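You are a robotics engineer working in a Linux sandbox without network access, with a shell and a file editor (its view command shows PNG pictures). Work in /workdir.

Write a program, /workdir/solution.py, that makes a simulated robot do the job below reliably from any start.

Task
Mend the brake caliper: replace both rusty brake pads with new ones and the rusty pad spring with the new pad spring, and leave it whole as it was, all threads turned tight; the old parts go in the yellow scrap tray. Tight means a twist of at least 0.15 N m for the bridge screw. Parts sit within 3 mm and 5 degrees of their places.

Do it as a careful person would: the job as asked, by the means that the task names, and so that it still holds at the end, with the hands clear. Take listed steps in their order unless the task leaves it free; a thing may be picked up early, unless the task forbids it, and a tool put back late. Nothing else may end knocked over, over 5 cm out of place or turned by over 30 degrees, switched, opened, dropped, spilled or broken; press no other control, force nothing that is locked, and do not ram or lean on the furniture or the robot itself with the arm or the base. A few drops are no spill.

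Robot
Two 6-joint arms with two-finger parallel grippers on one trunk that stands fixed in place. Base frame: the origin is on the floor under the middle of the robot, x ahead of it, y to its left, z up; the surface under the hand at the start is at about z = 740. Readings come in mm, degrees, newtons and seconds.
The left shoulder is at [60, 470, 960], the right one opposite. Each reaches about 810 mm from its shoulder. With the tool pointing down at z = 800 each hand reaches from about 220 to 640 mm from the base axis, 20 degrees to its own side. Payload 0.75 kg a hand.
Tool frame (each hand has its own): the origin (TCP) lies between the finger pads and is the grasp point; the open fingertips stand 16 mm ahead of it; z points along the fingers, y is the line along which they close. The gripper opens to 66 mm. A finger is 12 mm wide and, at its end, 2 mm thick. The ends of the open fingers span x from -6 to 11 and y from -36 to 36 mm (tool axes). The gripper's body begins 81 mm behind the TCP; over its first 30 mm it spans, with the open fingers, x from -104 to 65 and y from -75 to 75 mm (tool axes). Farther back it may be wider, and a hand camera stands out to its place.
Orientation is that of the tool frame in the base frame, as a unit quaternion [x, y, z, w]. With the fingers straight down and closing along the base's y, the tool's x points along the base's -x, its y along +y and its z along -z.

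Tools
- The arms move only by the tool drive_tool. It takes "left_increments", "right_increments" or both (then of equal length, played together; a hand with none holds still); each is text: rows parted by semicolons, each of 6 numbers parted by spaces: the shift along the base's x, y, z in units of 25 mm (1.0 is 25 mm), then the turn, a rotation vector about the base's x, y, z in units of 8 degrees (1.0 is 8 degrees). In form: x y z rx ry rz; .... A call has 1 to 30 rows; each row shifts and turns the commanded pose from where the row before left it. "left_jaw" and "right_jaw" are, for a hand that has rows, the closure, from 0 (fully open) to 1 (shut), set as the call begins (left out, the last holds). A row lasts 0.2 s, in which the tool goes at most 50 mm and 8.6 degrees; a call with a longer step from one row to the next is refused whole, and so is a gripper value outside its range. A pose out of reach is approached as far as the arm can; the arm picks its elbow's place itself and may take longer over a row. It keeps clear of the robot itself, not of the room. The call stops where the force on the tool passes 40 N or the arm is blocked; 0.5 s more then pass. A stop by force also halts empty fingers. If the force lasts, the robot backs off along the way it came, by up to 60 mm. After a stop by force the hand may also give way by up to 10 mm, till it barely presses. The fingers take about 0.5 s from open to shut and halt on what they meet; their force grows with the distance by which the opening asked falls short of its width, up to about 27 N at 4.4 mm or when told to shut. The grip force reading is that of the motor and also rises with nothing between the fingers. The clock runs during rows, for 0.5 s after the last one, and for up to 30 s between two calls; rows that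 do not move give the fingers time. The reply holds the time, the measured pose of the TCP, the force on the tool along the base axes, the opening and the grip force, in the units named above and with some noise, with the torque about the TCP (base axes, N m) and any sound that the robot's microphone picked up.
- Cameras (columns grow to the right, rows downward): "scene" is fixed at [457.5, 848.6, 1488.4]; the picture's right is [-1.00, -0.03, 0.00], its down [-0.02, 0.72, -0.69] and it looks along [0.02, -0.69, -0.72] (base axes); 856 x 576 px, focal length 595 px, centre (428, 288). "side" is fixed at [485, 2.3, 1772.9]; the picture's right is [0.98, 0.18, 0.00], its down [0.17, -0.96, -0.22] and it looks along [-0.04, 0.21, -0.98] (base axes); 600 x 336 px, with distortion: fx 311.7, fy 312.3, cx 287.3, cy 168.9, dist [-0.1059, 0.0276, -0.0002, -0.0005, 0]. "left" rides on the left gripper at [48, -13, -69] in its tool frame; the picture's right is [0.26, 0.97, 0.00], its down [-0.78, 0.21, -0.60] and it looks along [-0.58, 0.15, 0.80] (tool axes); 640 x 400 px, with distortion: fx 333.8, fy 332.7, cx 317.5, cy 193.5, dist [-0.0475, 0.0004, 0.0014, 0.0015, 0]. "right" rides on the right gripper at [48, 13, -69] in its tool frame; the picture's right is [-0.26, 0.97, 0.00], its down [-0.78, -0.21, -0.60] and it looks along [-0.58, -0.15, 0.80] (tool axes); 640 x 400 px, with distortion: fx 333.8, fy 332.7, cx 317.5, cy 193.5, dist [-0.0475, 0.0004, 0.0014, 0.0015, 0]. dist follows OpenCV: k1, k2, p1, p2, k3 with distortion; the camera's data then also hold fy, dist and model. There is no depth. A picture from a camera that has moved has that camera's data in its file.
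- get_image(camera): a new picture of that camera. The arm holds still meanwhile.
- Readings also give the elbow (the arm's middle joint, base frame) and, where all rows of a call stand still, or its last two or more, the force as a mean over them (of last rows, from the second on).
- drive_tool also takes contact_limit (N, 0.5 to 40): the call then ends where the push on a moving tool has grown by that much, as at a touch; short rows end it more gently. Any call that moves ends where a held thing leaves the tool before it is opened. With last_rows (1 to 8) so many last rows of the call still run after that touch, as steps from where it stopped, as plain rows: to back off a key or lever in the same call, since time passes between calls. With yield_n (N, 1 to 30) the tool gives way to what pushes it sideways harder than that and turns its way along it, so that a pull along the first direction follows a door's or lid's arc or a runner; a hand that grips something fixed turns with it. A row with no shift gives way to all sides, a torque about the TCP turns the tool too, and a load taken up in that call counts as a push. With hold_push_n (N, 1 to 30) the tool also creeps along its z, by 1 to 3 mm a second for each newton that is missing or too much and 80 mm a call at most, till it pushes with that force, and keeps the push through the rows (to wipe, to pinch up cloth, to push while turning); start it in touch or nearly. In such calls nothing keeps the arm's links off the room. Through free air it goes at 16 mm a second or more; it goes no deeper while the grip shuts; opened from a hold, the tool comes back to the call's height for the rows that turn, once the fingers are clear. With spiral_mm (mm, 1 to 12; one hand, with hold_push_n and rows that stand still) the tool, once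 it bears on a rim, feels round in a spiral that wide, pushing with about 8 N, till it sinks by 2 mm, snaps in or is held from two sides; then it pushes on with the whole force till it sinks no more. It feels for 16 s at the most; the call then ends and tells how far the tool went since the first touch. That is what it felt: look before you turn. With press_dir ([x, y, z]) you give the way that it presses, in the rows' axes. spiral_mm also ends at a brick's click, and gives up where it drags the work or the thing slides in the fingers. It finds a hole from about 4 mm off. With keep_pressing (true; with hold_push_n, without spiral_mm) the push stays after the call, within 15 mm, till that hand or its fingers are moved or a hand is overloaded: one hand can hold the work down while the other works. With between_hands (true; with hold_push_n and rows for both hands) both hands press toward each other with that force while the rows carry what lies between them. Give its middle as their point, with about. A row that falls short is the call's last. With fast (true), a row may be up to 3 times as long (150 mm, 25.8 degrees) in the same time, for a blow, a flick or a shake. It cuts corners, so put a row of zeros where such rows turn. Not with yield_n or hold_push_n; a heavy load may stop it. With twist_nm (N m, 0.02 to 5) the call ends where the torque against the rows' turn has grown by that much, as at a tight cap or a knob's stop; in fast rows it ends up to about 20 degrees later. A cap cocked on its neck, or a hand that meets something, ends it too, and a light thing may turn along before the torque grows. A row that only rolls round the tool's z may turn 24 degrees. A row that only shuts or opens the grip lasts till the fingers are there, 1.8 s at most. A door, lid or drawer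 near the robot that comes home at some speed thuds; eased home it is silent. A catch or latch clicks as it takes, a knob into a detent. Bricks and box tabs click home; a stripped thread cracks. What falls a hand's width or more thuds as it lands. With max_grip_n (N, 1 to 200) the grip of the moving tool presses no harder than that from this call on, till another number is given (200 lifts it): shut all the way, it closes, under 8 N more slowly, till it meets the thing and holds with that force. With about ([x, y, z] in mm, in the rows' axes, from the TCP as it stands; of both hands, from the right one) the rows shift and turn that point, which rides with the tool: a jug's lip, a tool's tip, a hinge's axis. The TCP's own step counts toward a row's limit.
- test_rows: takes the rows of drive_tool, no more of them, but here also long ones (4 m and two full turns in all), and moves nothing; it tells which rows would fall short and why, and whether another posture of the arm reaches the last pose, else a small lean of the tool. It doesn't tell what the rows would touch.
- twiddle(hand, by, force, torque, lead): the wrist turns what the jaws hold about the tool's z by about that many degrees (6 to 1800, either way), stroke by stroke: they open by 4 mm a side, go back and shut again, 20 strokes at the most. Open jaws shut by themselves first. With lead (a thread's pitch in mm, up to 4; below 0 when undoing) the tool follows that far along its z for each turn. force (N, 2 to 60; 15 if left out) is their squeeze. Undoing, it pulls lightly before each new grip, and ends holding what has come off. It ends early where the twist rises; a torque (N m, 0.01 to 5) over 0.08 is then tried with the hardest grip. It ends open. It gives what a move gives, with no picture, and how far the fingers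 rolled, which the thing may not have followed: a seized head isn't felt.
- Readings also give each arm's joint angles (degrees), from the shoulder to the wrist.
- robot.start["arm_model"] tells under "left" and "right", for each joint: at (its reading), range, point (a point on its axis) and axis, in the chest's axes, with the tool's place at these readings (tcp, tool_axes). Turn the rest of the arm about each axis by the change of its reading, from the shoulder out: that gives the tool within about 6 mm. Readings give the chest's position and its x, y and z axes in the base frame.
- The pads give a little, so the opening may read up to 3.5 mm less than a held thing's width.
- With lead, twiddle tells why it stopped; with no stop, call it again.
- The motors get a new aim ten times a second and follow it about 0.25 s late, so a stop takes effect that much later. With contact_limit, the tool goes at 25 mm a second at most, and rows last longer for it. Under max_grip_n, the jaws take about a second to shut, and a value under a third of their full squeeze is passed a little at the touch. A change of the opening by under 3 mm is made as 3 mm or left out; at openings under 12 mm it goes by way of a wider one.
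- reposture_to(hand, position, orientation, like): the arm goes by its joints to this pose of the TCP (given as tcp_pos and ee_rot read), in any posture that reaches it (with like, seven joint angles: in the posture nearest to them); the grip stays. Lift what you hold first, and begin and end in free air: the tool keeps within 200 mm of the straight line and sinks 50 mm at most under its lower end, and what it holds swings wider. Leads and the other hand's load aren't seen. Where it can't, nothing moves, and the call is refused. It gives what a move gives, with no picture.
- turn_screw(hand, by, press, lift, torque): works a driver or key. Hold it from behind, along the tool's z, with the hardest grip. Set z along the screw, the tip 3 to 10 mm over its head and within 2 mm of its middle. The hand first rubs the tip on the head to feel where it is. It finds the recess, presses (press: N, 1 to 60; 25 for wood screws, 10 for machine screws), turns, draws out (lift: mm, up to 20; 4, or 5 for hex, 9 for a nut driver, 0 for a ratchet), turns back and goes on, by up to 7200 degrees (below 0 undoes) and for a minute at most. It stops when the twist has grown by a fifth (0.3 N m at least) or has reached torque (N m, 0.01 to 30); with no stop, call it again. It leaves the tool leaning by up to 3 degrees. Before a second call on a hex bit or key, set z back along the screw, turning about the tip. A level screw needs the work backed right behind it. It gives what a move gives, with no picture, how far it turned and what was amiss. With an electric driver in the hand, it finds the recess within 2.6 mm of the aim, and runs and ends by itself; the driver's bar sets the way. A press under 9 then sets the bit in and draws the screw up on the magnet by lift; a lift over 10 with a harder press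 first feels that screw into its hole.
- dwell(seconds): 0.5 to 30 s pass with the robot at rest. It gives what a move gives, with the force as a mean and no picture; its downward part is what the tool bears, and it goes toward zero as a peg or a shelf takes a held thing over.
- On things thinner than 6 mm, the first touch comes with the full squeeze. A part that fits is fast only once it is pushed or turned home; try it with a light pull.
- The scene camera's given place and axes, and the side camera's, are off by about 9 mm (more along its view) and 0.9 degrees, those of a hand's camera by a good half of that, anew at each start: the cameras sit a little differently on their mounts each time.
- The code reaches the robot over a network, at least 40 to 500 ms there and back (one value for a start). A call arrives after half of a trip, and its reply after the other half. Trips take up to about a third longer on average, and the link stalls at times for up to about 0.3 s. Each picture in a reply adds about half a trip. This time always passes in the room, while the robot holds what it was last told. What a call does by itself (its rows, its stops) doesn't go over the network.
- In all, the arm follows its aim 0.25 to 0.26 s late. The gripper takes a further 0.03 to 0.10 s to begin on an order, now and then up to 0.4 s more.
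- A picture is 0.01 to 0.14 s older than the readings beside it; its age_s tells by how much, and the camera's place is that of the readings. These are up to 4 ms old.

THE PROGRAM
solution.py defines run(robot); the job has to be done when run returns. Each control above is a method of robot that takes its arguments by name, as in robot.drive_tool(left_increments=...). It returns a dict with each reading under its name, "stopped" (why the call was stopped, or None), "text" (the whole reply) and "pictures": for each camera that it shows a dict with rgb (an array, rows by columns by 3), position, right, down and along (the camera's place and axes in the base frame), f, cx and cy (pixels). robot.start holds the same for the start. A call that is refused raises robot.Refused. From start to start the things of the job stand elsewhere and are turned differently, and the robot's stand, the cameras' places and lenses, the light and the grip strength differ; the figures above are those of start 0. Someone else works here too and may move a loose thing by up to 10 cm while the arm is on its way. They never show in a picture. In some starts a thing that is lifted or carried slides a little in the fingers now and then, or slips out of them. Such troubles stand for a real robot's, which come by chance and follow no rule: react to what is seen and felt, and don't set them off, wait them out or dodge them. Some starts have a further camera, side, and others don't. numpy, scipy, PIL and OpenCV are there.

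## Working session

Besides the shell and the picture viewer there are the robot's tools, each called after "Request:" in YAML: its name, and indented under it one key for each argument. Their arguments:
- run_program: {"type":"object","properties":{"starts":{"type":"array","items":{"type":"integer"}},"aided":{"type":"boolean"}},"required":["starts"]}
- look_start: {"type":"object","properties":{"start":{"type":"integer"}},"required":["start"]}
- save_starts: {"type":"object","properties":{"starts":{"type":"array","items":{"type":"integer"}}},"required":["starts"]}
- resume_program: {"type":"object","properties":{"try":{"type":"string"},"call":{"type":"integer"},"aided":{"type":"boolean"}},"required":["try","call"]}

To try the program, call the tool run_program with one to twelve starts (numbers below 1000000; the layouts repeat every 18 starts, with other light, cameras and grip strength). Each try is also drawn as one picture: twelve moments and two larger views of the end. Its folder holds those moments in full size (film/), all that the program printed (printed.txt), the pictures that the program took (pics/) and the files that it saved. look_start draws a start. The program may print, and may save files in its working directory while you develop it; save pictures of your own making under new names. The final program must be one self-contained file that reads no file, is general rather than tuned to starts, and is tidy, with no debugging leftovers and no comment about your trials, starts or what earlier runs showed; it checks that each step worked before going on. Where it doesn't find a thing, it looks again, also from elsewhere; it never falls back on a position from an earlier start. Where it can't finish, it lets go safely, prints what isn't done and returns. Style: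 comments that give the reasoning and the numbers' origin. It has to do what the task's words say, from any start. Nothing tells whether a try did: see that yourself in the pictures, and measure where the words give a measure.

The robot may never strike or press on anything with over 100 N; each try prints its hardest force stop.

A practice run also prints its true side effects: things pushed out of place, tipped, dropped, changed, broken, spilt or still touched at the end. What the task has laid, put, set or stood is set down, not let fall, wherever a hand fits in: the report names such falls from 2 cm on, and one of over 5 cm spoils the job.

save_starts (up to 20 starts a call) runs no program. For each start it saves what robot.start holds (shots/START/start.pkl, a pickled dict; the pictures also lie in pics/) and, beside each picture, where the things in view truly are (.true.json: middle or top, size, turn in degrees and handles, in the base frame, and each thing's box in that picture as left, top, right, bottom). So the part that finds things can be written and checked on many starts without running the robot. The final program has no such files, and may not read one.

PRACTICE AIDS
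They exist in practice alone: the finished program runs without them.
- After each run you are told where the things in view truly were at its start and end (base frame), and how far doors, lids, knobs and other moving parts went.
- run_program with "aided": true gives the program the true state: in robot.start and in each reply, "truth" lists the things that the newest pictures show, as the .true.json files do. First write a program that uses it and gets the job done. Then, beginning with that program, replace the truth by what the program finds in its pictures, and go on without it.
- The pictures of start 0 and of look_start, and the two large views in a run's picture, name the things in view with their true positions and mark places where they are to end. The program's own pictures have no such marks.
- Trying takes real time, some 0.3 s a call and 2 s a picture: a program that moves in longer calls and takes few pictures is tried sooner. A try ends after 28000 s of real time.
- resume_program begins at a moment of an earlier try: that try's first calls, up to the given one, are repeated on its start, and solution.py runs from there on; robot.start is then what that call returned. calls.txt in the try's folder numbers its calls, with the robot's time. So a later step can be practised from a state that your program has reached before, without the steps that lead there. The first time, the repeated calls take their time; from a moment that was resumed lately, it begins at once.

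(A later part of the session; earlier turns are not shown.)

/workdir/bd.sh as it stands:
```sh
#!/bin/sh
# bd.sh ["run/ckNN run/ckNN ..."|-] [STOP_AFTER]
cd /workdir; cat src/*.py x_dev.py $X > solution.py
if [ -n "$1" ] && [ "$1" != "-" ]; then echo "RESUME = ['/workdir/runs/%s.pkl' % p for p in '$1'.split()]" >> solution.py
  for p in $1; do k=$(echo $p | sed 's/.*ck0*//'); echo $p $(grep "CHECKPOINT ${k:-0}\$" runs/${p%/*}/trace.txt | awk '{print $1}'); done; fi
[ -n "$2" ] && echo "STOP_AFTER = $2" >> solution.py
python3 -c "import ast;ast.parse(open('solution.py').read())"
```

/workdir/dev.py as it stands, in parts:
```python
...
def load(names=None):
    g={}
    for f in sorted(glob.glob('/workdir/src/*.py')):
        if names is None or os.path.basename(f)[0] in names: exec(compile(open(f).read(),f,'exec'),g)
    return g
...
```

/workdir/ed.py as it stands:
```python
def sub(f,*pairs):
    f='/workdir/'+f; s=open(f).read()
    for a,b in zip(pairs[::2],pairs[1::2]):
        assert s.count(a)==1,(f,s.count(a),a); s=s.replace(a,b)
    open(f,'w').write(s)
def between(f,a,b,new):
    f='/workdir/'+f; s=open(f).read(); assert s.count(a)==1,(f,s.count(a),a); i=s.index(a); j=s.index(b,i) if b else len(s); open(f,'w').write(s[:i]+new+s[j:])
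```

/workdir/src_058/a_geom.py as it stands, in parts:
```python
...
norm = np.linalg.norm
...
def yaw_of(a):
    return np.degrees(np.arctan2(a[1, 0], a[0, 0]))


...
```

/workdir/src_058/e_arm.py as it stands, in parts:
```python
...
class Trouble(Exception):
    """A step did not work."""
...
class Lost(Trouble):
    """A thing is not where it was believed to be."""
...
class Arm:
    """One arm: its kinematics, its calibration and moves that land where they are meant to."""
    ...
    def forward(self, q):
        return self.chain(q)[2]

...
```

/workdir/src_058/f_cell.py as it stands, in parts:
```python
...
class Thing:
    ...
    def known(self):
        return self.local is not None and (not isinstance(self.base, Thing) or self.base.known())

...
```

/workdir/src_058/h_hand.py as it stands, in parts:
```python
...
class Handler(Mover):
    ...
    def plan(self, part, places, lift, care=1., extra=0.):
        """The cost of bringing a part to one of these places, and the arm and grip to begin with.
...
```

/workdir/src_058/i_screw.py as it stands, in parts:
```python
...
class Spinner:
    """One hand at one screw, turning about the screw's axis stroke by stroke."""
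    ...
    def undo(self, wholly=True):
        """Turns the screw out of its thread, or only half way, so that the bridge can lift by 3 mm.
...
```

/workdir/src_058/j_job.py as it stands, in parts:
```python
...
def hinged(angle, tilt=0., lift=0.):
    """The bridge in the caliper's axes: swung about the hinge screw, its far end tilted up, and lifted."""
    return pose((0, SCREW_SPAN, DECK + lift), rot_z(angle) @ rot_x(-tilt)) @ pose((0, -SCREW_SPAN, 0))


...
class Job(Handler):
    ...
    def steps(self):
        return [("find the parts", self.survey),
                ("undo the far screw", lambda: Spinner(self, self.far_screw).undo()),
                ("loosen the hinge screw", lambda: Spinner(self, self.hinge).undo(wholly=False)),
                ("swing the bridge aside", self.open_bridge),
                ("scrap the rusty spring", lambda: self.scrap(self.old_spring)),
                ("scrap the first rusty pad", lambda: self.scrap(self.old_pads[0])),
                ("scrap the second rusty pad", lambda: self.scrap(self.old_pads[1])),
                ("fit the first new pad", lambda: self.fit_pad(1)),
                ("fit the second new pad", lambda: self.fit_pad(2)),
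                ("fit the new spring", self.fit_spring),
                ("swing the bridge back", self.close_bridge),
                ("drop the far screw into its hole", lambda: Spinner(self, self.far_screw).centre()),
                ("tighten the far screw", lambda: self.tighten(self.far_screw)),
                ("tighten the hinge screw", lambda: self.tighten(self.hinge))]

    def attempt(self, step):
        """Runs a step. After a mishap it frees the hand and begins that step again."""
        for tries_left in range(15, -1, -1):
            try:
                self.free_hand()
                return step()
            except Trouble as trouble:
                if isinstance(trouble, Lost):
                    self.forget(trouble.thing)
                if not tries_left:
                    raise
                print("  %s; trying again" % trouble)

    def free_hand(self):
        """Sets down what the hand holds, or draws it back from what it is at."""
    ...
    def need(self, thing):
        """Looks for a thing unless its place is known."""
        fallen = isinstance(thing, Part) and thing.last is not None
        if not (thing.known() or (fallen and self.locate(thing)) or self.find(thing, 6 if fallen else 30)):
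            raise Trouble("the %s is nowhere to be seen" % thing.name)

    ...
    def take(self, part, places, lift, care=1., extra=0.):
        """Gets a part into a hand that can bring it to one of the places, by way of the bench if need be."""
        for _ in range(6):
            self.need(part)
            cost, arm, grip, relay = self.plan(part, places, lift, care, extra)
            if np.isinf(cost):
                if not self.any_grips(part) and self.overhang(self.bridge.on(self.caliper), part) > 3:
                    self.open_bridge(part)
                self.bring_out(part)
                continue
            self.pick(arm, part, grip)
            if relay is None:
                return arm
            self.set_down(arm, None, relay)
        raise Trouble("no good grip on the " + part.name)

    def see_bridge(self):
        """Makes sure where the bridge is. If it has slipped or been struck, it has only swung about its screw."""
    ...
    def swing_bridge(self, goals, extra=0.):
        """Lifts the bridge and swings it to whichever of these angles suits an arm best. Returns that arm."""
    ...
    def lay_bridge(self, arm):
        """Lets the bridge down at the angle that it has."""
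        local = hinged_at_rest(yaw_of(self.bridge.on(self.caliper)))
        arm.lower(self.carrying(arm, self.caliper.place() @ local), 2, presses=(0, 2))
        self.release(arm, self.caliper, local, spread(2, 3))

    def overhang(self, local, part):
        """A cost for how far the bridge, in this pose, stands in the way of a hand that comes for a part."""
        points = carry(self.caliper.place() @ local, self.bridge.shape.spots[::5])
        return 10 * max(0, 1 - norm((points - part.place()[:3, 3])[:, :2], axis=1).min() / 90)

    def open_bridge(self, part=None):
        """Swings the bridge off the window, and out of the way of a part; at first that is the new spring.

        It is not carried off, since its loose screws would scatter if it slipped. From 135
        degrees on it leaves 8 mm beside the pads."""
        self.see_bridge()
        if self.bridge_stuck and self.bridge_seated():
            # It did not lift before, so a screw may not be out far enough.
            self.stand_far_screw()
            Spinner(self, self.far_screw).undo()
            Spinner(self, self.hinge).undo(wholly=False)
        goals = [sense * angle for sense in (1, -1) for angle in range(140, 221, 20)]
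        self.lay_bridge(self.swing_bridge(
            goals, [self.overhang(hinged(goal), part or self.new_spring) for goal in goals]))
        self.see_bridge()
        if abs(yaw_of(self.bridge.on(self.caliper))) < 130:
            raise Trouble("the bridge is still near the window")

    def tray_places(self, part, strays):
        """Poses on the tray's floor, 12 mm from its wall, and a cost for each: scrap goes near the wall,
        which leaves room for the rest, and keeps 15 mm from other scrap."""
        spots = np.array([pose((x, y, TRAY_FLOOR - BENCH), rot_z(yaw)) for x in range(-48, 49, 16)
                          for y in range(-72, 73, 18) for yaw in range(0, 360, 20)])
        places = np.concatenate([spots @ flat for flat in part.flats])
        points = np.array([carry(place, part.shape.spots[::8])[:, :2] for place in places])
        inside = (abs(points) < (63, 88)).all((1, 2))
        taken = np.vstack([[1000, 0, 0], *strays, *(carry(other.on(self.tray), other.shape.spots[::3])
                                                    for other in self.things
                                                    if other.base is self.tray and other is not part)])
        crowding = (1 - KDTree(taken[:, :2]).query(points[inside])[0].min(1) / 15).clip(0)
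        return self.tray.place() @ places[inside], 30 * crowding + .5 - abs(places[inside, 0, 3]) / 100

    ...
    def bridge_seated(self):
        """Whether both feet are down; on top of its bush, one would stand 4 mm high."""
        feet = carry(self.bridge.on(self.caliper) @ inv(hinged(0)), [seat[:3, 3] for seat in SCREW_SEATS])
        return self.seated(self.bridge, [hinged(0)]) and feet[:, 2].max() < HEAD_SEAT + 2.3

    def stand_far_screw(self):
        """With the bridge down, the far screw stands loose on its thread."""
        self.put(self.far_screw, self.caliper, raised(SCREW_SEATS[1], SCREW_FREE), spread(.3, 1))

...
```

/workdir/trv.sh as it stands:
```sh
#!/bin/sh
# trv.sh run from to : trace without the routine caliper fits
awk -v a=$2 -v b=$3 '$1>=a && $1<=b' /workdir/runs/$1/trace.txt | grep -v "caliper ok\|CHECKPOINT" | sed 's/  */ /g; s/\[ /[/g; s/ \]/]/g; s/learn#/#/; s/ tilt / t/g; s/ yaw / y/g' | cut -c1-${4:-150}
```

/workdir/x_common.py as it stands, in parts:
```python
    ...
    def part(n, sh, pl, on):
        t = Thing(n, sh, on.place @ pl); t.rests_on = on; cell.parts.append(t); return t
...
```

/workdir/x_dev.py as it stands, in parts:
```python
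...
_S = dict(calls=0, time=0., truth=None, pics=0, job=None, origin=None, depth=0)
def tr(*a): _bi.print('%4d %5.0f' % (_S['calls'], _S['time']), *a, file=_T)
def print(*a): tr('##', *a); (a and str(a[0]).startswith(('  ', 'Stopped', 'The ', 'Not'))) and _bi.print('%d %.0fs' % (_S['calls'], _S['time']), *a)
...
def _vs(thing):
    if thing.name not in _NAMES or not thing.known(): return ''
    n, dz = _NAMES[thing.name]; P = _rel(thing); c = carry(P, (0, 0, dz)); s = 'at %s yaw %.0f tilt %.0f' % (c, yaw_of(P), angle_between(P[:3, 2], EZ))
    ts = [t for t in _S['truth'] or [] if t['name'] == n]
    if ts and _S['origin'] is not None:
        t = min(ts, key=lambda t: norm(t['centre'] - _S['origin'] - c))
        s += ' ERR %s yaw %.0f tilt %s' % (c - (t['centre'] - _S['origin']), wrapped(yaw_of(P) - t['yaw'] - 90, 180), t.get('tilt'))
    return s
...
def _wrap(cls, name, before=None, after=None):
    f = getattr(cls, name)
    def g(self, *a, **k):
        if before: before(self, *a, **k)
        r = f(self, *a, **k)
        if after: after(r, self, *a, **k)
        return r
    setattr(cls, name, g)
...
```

View /workdir/runs/058_start133/film.png

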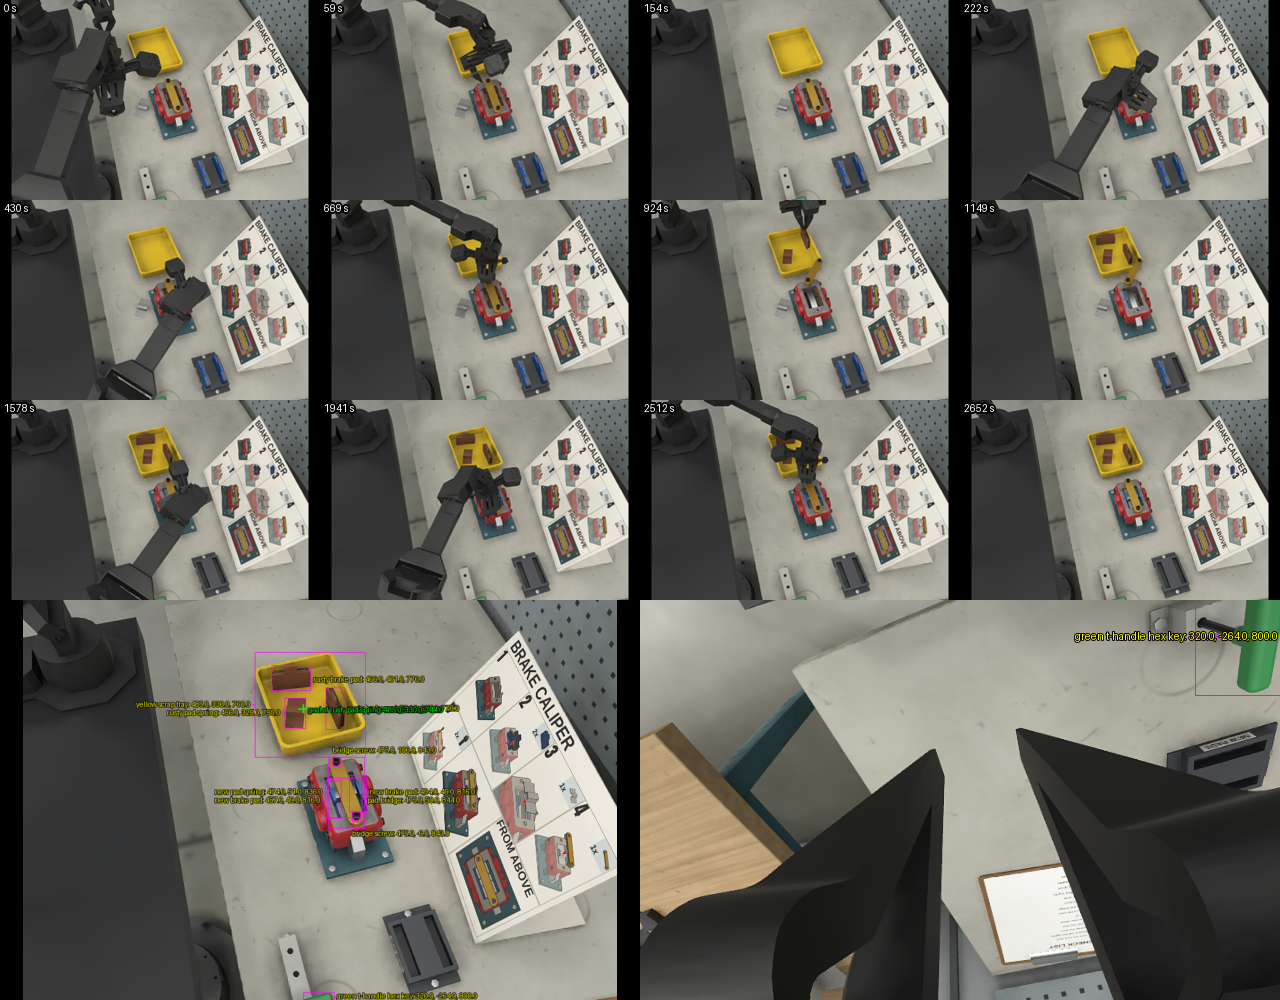

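```bash
cd /workdir && ./trv.sh 058_start133 262 320 170; python3 - <<'E'
import pickle, numpy as np
np.set_printoptions(precision=1, suppress=True, linewidth=200)
d=pickle.load(open('/workdir/runs/058_start133/fits.pkl','rb'))['drv']
for r in d:
    if 280<=r['call']<=292: print(r['call'], r['side'], len(r['aims']), r['q0'], r['q'], r['F'], r['gap'], r['stop'] and 'STOP')
E
```

```text
 263 530 settle False 6 [0.8 1.2 1. 0.1 0.1 0.8]
 264 532 shut 11.5 force 33
 265 536 stroke ok gap 11.5 flats None rise 7.6
 270 543 settle True 2 [0.4 1.2 0. -0.3 0.3 0.]
 271 544 shut 12.2 force 33
 272 548 stroke ok gap 12.0 flats None rise 7.7
 275 551 #37 p38 r far screw ok 37/0.94 d 0.3/0.0 at [0.1 -55.9 111.] y-0 t0 ERR [0.1 0.1 -0.] y-70 t0
 279 557 settle True 2 [0.7 0.7 1. 0.1 0.1 -0.]
 280 558 shut 11.7 force 33
 281 562 stroke ok gap 11.7 flats None rise 7.5
 286 569 settle True 3 [-0.9 -0.6 0.9 -0. 0.2 -0.2]
 287 571 shut 11.5 force 33
 288 575 REPLY drive_tool stopped in row 15 (right hand): the force on the tool passed its limit at 40 N (the readings are from after the stop); the commanded pose is now
 289 576 stroke MISS gap 11.5 flats None rise 7.7
 292 578 #39 p39 r far screw ok 36/0.93 d 0.4/0.1 at [-0.1 -56. 111.1] y-0 t0 ERR [-0.1 -0. 0.1] y-85 t0
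 294 581 settle True 1 [1.3 -0.5 -0.4 -0.2 -0.2 -0.3]
 297 587 settle True 1 [0.6 -0.8 -0.7 -0.2 -0.1 -0.1]
 298 589 shut 12.0 force 33
 299 592 stroke ok gap 12.0 flats None rise 7.6
 302 598 settle True 0 [0.4 -0.6 0.2 -0.1 -0. -0.1]
 303 600 shut 11.5 force 33
 304 603 stroke ok gap 11.5 flats None rise 7.7
 307 607 #41 p40 r far screw ok 41/0.94 d 0.1/0.0 at [-0.1 -56. 111.2] y0 t0 ERR [-0.1 -0. 0.2] y84 t0
 309 610 ## loosen the hinge screw
 319 638 spinner left 0 -160 160
280 right 0 [ 53.5  64.9  29.8 -16.6  73.1  48.9] [ 53.4  65.1  29.1 -16.4  73.7  48.8] [16.7, 21.9, 0.0] 11.7 None
281 right 13 [ 53.4  65.1  29.1 -16.4  73.7  48.8] [ 43.2  67.   25.5  15.9  76.7 -61.5] [-20.7, -18.1, 0.0] 11.7 None
282 right 0 [ 43.2  67.   25.5  15.9  76.7 -61.5] [ 43.2  66.9  25.6  16.1  76.5 -62.1] [-17.9, -17.0, -1.2] 23.7 None
283 right 13 [ 43.2  66.9  25.6  16.1  76.5 -62.1] [ 53.5  64.6  29.8 -16.4  73.2  48.5] [-13.6, -19.1, -1.0] 23.7 None
285 right 1 [ 53.5  64.6  29.8 -16.4  73.2  48.5] [ 53.5  65.4  28.9 -16.5  73.3  48.6] [-14.9, -19.5, -2.0] 23.7 None
286 right 1 [ 53.5  65.4  28.9 -16.5  73.3  48.6] [ 53.5  65.4  28.8 -16.5  73.4  48.6] [10.1, 14.1, -2.6] 23.7 None
287 right 0 [ 53.5  65.4  28.8 -16.5  73.4  48.6] [ 53.4  65.3  29.1 -16.6  73.4  48.5] [7.2, 10.3, 0.0] 11.5 None
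289 right 13 [ 53.4  65.3  29.1 -16.6  73.4  48.5] [ 43.5  66.1  26.8  15.2  75.3 -59.3] [-14.7, -14.4, -3.1] 11.5 STOP
290 right 0 [ 43.5  66.1  26.8  15.2  75.3 -59.3] [ 43.5  66.3  26.5  14.9  75.2 -58.9] [9.0, 7.3, 2.4] 23.7 None
291 right 5 [ 43.5  66.3  26.5  14.9  75.2 -58.9] [ 42.5  65.5  23.6  15.7  80.  -61.3] [4.0, 4.8, -3.9] 23.7 None
```

```bash
cd /workdir && cat > x_slip.py <<'E'


# ---- practice only: lets parts go at random points of a carry, to exercise the recovery ----
_rng = np.random.default_rng(); _drive0 = Arm.drive; SLIPS = dict(rate=.25, bridge=.5, most=6)
def _slippy(self, aims, jaw=None, rest=0):
    if self.held and len(aims) and _S.get('fuse') is not None and (not self.touching or self.held.name == 'bridge'):
        way = np.cumsum(norm(np.diff([self.forward(q)[:3, 3] for q in (self.aim, *aims)], axis=0), axis=1))
        if way[-1] > _S['fuse']:
            k = np.searchsorted(way, _S['fuse']); _S['fuse'] = None; SLIPS['most'] -= 1
            _drive0(self, aims[:k + 1]); tr('INJECT', _vs(self.held)); _drive0(self, [], jaw=1 - (self.gap + 9) / 66, rest=4)
            raise Lost(self.held, 'let go')
        _S['fuse'] -= way[-1]
    return _drive0(self, aims, jaw, rest)
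Arm.drive = _slippy
def _arm_fuse(self, arm, part, grip):
    on = SLIPS['most'] > 0 and _rng.random() < SLIPS['bridge' if part is self.bridge else 'rate']
    _S['fuse'] = None if not on else _rng.uniform(8, 190) if part is self.bridge else _rng.uniform(15, 70) if _rng.random() < .45 else _rng.uniform(70, 450)
_wrap(Handler, 'grasp', _arm_fuse)
E
cat src/f_cell.py; cat src/g_move.py
```

```text
# ---------------------------------------------------------------------------------------------
# What the program believes about the work cell, and how pictures correct it.
# ---------------------------------------------------------------------------------------------

# Deviations of Arm.errors before any picture: the task's figures for the joints and the camera's
# mount, and what such a model leaves unexplained (0.4 mm, 0.15 degrees).
ARM_DOUBT = np.r_[1.2, 1.2, 1.5, 3, 3, 3, 4, 4, 3, .7, .7, 6, 4, 6, .4, .4, .4, .4, .4, .4, .15, .15, .15]
SURE = spread(.05, .05)


def standing(mm, degrees):
    """The doubt about a thing that rests on a level surface."""
    return spread((mm, mm, .3), (.2, .2, degrees))


class Thing:
    """A shape on a base: a fixture, another part, a hand, or (None) the bench.

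    `local` is its pose in the base's axes, None while unknown; `errors` corrects that pose."""

    def __init__(self, name, shape, paint=None, rests=()):
        self.name, self.shape, self.paint, self.rests = name, shape, paint, rests
        self.base = self.local = self.last = None
        self.doubted = False    # whether its place is only a search's guess
        self.errors = np.zeros(6)

    def place(self):
        local = self.local @ motion(self.errors)
        return self.base.place() @ local if self.base else local

    def on(self, base):
        return inv(base.place()) @ self.place()

    def known(self):
        return self.local is not None and (not isinstance(self.base, Thing) or self.base.known())

    def lineage(self):
        """Itself and all that carries it."""
        chain = [self]
        while chain[-1].base:
            chain.append(chain[-1].base)
        return chain


class Cell:
    """A Kalman filter over both arms' errors and the poses of all things."""

    def __init__(self, robot, things):
        self.robot, self.things = robot, things
        self.arms = [Arm(robot, side) for side in ("left", "right")]
        for arm in self.arms:
            arm.fingers = Thing("fingers", None)
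            arm.fingers.base, arm.fingers.local = arm, np.eye(4)
        members = [*self.arms, *things, *(arm.fingers for arm in self.arms)]
        ends = np.cumsum([len(member.errors) for member in members])
        self.state, self.doubt = np.zeros(ends[-1]), np.zeros((ends[-1], ends[-1]))
        for member, end in zip(members, ends):
            member.span = np.arange(end - len(member.errors), end)
            member.errors = self.state[member.span[0]:end]
        for arm in self.arms:
            self.doubt[arm.span, arm.span] = ARM_DOUBT ** 2
        self.casts = {name: Picture(data).cast for name, data in robot.start["pictures"].items()}

    def put(self, thing, base, local, doubt):
        """Starts the belief about a thing afresh; the doubt is about its own axes."""
        thing.base, thing.local, thing.errors[:] = base, local, 0
        self.doubt[thing.span] = self.doubt[:, thing.span] = 0
        self.doubt[np.ix_(thing.span, thing.span)] = doubt

    def widen(self, thing, doubt):
        self.doubt[np.ix_(thing.span, thing.span)] += doubt

    def forget(self, thing):
        """Gives up the belief about a thing, all but where it last was for sure."""
        if thing.known() and not thing.doubted:
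            thing.last = thing.place()[:3, 3]
        for arm in self.arms:
            arm.held = None if arm.held is thing else arm.held
        self.put(thing, None, None, SURE)

    def riders(self, thing):
        return [other for other in self.things if other.known() and thing in other.lineage()]

    def scenery(self, arm=None, without=()):
        """All that is known to be there, with the arm's own fingers."""
        if arm:
            arm.fingers.shape = finger_shape(round(arm.gap, 1))
        return [(thing.shape, thing.place()) for thing in self.things + ([arm.fingers] if arm else [])
                if thing.known() and thing not in without]

    def picture(self, camera):
        return Picture(self.robot.get_image(camera=camera)["pictures"][camera], self.casts[camera])

    def snap(self, arm):
        """A picture from the hand; the arm's left-over error is carried on to this posture."""
        picture = self.picture(arm.side)
        arm.joints = arm.inverse(picture.given @ inv(arm.mount))
        kept, local = arm.nearness(arm.joints) * .95, arm.span[-6:]
        self.state[local] *= kept
        self.doubt[local] *= kept
        self.doubt[:, local] *= kept
        self.doubt[local, local] += (1 - kept ** 2) * ARM_DOUBT[-6:] ** 2
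        arm.seen_at = arm.joints
        return picture

    def learn(self, picture, arm, thing, along=(), count=30, share=.6, ends=.3):
        """Fits a thing's outline, with that of the things `along`, and corrects the state by it.

        Returns the share of the outline that agreed; 0, and no change, if it does not show about there."""
        others = [] if thing is arm.fingers else self.scenery(arm, (thing, *along))
        camera, place = arm.camera(), thing.place()
        about = carry(place, thing.shape.middle)
        slopes = np.zeros((6, len(self.state)))
        for k in np.unique(np.concatenate([member.span for member in (arm, *thing.lineage())])):
            self.state[k] += .01
            slopes[:, k] = 100 * change_between(place, camera @ inv(arm.camera()) @ thing.place(), about)
            self.state[k] -= .01
        expected = slopes @ self.doubt @ slopes.T + spread(.1, .05)
        unsure = np.sqrt(np.trace(expected[:3, :3])) * picture.focal[0] / norm(about - camera[:3, 3])
        result = fit(picture, camera, [(each.shape, each.place()) for each in (thing, *along)], others,
                     expected, about, search=unsure > 6)
        change = change_between(np.eye(4), result.step, about)
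        if not result.good(count, share, ends) or change @ np.linalg.solve(expected, change) > 60:
            return 0.
        gain = self.doubt @ slopes.T @ np.linalg.inv(expected)
        self.state += gain @ change
        self.doubt -= gain @ (expected - result.covariance) @ gain.T
        return result.share

    def learn_fingers(self, picture, arm):
        """The fingers' outline tells how the camera sits on its mount."""
        arm.fingers.shape = finger_shape(round(arm.gap, 1))
        return self.learn(picture, arm, arm.fingers)


# ---------------------------------------------------------------------------------------------
# Getting about without touching anything, and looking at things.
# ---------------------------------------------------------------------------------------------

STAND = (stand_shape(), pose((0, 0, BENCH)))
# Bench points to look at in turn when a thing has to be searched for all over.
LOOKOUTS = [(x, y) for x in (400, 600) for y in (-130, 130, -390, 390)]


def cheapest(costs, allowed, most=300):
    """The lowest finite cost in an array whose index passes a test, and that index."""
    for flat in np.argsort(costs, axis=None)[:most]:
        index = np.unravel_index(flat, costs.shape)
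        if np.isfinite(costs[index]) and allowed(*index):
            return costs[index], index
    return np.inf, None


def leaning(arm, point, lean, yaw):
    """The fingertips at a point, the hand leaning back toward its shoulder, then turned about it."""
    out = unit((point - arm.shoulder) * (1, 1, 0))
    axes = turn(np.cross(out, EZ) * lean) @ rot_z(np.degrees(np.arctan2(out[1], out[0]))) @ DOWN
    return turned(pose(point - axes @ TIP, axes), EZ * yaw, point)


def swung(arm, tool):
    """The held part's corners in the hand's axes, half way and all the way to hanging straight down.

    Between two fingertips, a part that is held by one end may swing at any time."""
    local, shape = arm.held.on(arm), arm.held.shape
    (x, _, z), (down_x, _, down_z) = carry(local, shape.middle) - TIP, -tool[2, :3]
    angle = np.degrees(np.arctan2(z * down_x - x * down_z, x * down_x + z * down_z)) * (np.hypot(x, z) > 15)
    return np.vstack([carry(turned(local, EY * angle * share, TIP), shape.corners) for share in (.5, 1)])


class Mover(Cell):
    def __init__(self, robot, things):
        super().__init__(robot, things)
        self.busy, self.album, self.snags, self.bumps, self.searches = None, [], [], 0, 0
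        self.floor = BENCH + 120    # until all is found the hands stay above everything on the bench

    def gaps(self, points, obstacles, berth=0.):
        """How far each point is from the bench, or from a berth round the stand and the obstacles (60 at most)."""
        gaps = np.minimum(points[:, 2] - self.floor, 60.)
        for shape, place in (STAND, *obstacles):
            local = carry(inv(place), points)
            near = norm(local - shape.middle, axis=1) < shape.radius + 60
            if near.any():
                gaps[near] = np.minimum(gaps[near], shape.clearance(local[near]) - berth)
        return gaps

    def room(self, tool, gap, obstacles, margin=0., berth=0.):
        """The least distance between the hand and anything else.

        It is counted beyond a margin, which shrinks to nothing toward the fingertips."""
        hand = hand_shape(round(gap))
        points = np.vstack([hand.corners, hand.spots[::5]])
        margins = margin * np.clip((TIP[2] - points[:, 2] - 8) / 35, 0, 1)
        least = (self.gaps(carry(tool, points), obstacles, berth) - margins).min()
        for shape, place in obstacles:
            corners = carry(inv(tool) @ place, shape.corners[::3])
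            corners = corners[corners[:, 2] < -50]
            least = min(least, hand.clearance(corners).min(initial=60) - margin - berth)
        return least

    def use(self, arm):
        """Only one arm is over the bench at a time."""
        if self.busy not in (None, arm):
            self.go(self.busy, PARKED)
        self.busy = arm

    def way(self, arm, goal):
        """Joints along as low an arch to a goal as the things in between allow; None if none does."""
        load = self.riders(arm.held) if arm.held else []
        obstacles = self.scenery(without=load)
        cargo = np.vstack([[TIP], *(carry(thing.on(arm), thing.shape.corners) for thing in load),
                           *(swung(arm, arm.place(q)) for q in (arm.joints, goal) if load)])

        def room(q):
            tool = arm.place(q)
            return min(self.room(tool, arm.gap, obstacles), self.gaps(carry(tool, cargo), obstacles).min())

        start, pace = arm.joints, 4 if load else 6
        needed, best = min(20, room(start) - 3, room(goal) - 3), (-np.inf,)
        for lift in (0, 4, 8, 13, 20, 30)[min(2 * self.bumps, 4):]:
            high = hoisted(start, lift), hoisted(goal, lift)
            path = sweep(start, high[0], 3) + sweep(*high, pace) + sweep(high[1], goal, 3)
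            best = max(best, (min(room(q) for q in path), -lift, path if lift else path[1:-1]))
            if best[0] >= needed:
                break
        return best[2] if best[0] >= min(needed, 6) and room(start) > 1 else None

    def go(self, arm, goal):
        """Goes to joint angles; a hand that is hemmed in first rises straight up."""
        for _ in range(4):
            path = self.way(arm, goal)
            if path:
                stopped = arm.follow(path)
                if stopped:
                    self.bumps += "force" in stopped    # something unknown is about, so later arches go higher
                    self.snags.append(carry(arm.place(), TIP))
                    arm.rise(40)
                    raise Trouble("the %s arm was stopped on its way: %s" % (arm.side, stopped))
                return
            arm.rise(30)
        raise Trouble("the %s arm has no free way" % arm.side)

    def travel(self, arm, tool):
        self.use(arm)
        self.go(arm, arm.path_through([tool])[0])

    def view(self, point, distance, bearing=0, arms=None):
        """Takes a hand to where its camera sees a point from about this bearing, unhidden.

        Returns that arm, or None if there is no such place."""
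        arms = arms or [arm for arm in self.arms if arm.held] or self.arms
        obstacles = self.scenery(without=[arm.held for arm in self.arms])
        rolls, leans = np.arange(-140, 141, 20), (0, 12, 24, 36)
        # The fingers fill the picture's lower half, so the point is put 12 degrees above its middle.
        sight = distance * unit(np.array([.05, -.22, 1]))

        def viewpoint(arm, lean, roll):
            axes = pose(rotation=leaning(arm, point, lean, 0)[:3, :3] @ rot_z(-roll))
            return shifted(axes, point - carry(arm.camera(axes), sight))

        def allowed(a, *index):
            tool = tools[(a, *index)]
            hidden = first_hit(arms[a].camera(tool), sight[None], obstacles)[0][0] < 1 - 45 / distance
            return not hidden and self.room(tool, arms[a].gap, obstacles) > (60 if arms[a].held else 25) - 1

        tools = np.array([[[viewpoint(arm, lean, roll) for roll in rolls] for lean in leans] for arm in arms])
        costs = np.array([arm.strain(each) / 3 + 2 * (arm is not self.busy) for arm, each in zip(arms, tools)])
        _, index = cheapest(costs + ((rolls - bearing) / 35) ** 2, allowed)
        if index is None:
            return None
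        arm = arms[index[0]]
        self.travel(arm, tools[index])
        return arm

    def inspect(self, thing, distance, bearing=0, arms=None, along=()):
        """Looks at a thing with a hand's camera. Returns what learn() does."""
        top = np.r_[thing.place()[:2, 3], carry(thing.place(), thing.shape.corners)[:, 2].max()]
        for farther in (1, 1.25, 1.55):
            arm = self.view(top, distance * farther, bearing, arms)
            if arm:
                break
        else:
            return 0.
        picture = self.snap(arm)
        seen = self.learn(picture, arm, thing, along)
        if distance >= 200 and not arm.held:
            self.album.append((picture.paint[GREY] - picture.paint[STEEL] > .6, picture.lens, arm.camera()))
        return seen

    def lookouts(self, last):
        """Pictures to search in, with the camera's pose, what may hide things, and the error (mm)."""
        if last is not None:
            for bearing in (-60, 60):
                yield from self.lookout(last, 300, bearing)
        for name in sorted(set(self.casts) - {"left", "right"}):
            if self.busy and not self.busy.held:
                self.go(self.busy, PARKED)
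            picture = self.picture(name)
            yield picture, picture.given, [STAND, *self.scenery()], 20
        for bearing in (0, 80, -80):
            for spot in LOOKOUTS:
                yield from self.lookout(spot, 380, bearing)

    def top_at(self, spot):
        """The point over a spot on the bench that is level with the known things around it."""
        column = np.r_[spot[:2], BENCH] + np.outer(np.arange(0, 150, 5), EZ)
        near = [shape.clearance(carry(inv(place), column)) < 20 for shape, place in self.scenery()]
        return column[max([0, *(np.flatnonzero(np.any(near, axis=0)) - 3)])]

    def lookout(self, spot, distance, bearing):
        arm = self.view(self.top_at(spot), distance, bearing)
        if arm:
            picture = self.snap(arm)
            yield picture, arm.camera(), [STAND, *self.scenery(arm)], 15

    def find(self, thing, tries=30):
        """Searches the bench for an upright thing, with what sits in it, and confirms it from nearer by."""
        fitted = [part for part in self.things if part.base is thing]
        whole = joined((thing.shape, np.eye(4)), *((part.shape, part.local) for part in fitted))
        for picture, camera, others, error in islice(self.lookouts(thing.last), tries):
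            found = [place for _, place in hunt(picture, camera, whole, thing.paint, thing.rests, others)
                     if all(shape.clearance(carry(inv(other) @ place, whole.spots[::5])).min() > -error / 3
                            for shape, other in self.scenery())]
            for place in found[:1]:
                self.put(thing, None, level(place, thing.rests), upright_doubt(place, error, 3))
                if self.inspect(thing, 200 + 1.2 * whole.radius, along=fitted):
                    return True
                self.put(thing, None, None, SURE)
        return False

    def witnesses(self, point):
        """Three pictures of the surroundings of a point, from above anything that may have fallen there."""
        if self.busy:
            self.busy.rise(BENCH + 190 - self.busy.place()[2, 3])
        floor, self.floor, witnesses = self.floor, BENCH + 150, []
        self.searches += 1      # each search looks from other sides than the one before
        try:
            for bearing in np.array([0, -100, 100]) + wrapped(27 * self.searches, 70):
                arm = self.view(np.maximum(self.top_at(point), (-np.inf, -np.inf, BENCH + 30)), 330, bearing)
                if arm:
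                    arm.open_to(FULL_GAP)
                    picture = self.snap(arm)
                    for thing in self.things:
                        if thing.known() and not thing.base and thing.shape.radius > 70:
                            self.learn(picture, arm, thing, count=50, share=.75)
                    witnesses.append(Witness(picture, arm.camera(), [STAND, *self.scenery(arm)]))
        finally:
            self.floor = floor
        return witnesses

    def leads(self, part):
        """Points to look for a part at: where it was last, then wherever its paint shows near there."""
        tried = [part.last]
        yield part.last
        for picture, camera, others, _ in self.lookouts(part.last):
            for point in patches(picture, camera, part.paint, BENCH + 10, 30, picture.uncovered(camera, others))[:2]:
                apart = [norm((point - other)[:2]) for other in tried]
                if min(apart) > 40 and apart[0] < 420 and within_reach(point):
                    tried.append(point)
                    yield point

    def whereabouts(self, part, near):
        """Poses, any side up, in which a part may lie near a point; the likeliest first."""
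        witnesses, others, found = self.witnesses(near), self.scenery(), []
        # A pose in a close slot is hard to hit on by chance, so each slot is tried as it is.
        niches = [base.place() @ local for base, local in part.niches if base.known()]
        scores = [presence(witnesses, part.shape, part.paint, niche) for niche in niches]
        slotted = [niches[np.argmax(scores)]] if max(scores) > .5 else []

        def gaps(points):
            return self.gaps(points, others)

        for point in clusters(witnesses, part.paint, near, gaps)[:4] if witnesses else []:
            # Off to one side the fingers hide much, so the likeliest spot gets pictures of its own.
            aside = not found and norm((point - near)[:2]) > 90
            views = (aside and self.witnesses(point)) or witnesses
            found.append(max((confirmed(views, part.shape, *guess) for guess in likeliest(views, part.shape, point, gaps)),
                             key=lambda entry: entry[0], default=(0, None)))
        return slotted + [place for worth, place in sorted(found, key=lambda entry: -entry[0])
                          if worth > 0 and gaps(carry(place, part.shape.spots)).min() < 9]

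    def bare(self, points):
        """For each point, whether some earlier picture showed plain bench there."""
        seen = np.zeros(len(points), bool)
        for grey, lens, camera in self.album:
            local = carry(inv(camera), points)
            pixels = lens.pixels(local)
            shown = lens.shows(pixels) & (local[:, 2] > 50)
            seen[shown] |= grey[tuple(np.int32(pixels[shown].T[::-1]))]
        return seen


def resting(height, period):
    return [pose((0, 0, BENCH + height), rot_z(yaw)) for yaw in range(0, period, 15)]


def level(place, rests):
    """The resting pose nearest to a fitted one, at its spot and heading."""
    rest = max(rests, key=lambda each: each[2, :3] @ place[2, :3])
    return pose(np.r_[place[:2, 3], rest[2, 3]], rot_z(yaw_of(place @ inv(rest))) @ rest[:3, :3])


def upright_doubt(place, mm, degrees):
    """The doubt about a thing on the bench, in its own axes, whichever of its sides is up."""
    axes = np.kron(np.eye(2), place[:3, :3])
    return axes.T @ standing(mm, degrees) @ axes
```

```bash
cd /workdir && python3 - <<'E'
from ed import *
sub('src/j_job.py', '''                self.free_hand()
                return step()
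''', '''                self.free_hand()
                if self.caliper.known() and not self.bridge.known():
                    self.see_bridge()
                return step()
''', '''        for _ in range(6):
            self.need(part)
            cost, arm, grip, relay = self.plan(part, places, lift, care, extra)
''', '''        self.open_window()
        for _ in range(6):
            self.need(part)
            cost, arm, grip, relay = self.plan(part, places, lift, care, extra)
''', '''                    self.open_bridge(part)
''', '''                    self.swing_away(part)
''', '''("swing the bridge aside", self.open_bridge),''', '''("swing the bridge aside", self.open_window),''')
between('src/j_job.py', '    def open_bridge(self, part=None):', '    def tray_places(', '''    def swing_away(self, part):
        """Swings the bridge off the window, and out of the way of a part."""
        self.see_bridge()
        if self.bridge_stuck and self.bridge_seated():
            # It did not lift before, so a screw may not be out far enough.
            self.stand_far_screw()
            Spinner(self, self.far_screw).undo()
            Spinner(self, self.hinge).undo(wholly=False)
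        goals = [sense * angle for sense in (1, -1) for angle in range(140, 221, 20)]
        self.lay_bridge(self.swing_bridge(goals, [self.overhang(hinged(goal), part) for goal in goals]))
        self.see_bridge()

    def open_window(self):
        """The bridge is not carried off, since its loose screws would scatter if it slipped. Swung by
        130 degrees or more, it leaves 8 mm beside the pads."""
        for _ in range(3):
            if abs(yaw_of(self.bridge.on(self.caliper))) > 130:
                return
            self.swing_away(self.new_spring if self.new_spring.known() else self.rack)
        raise Trouble("the bridge does not stay clear of the window")

''')
E
grep -n "open_bridge" src/*.py x_*.py; X=x_slip.py ./bd.sh
```

```text
(no output)
```

```bash
cd /workdir && python3 - <<'E'
from ed import *
sub('src/j_job.py', "self.new_spring if self.new_spring.known() else self.rack", "self.new_spring")
E
X=x_slip.py ./bd.sh
```

```text
(no output)
```

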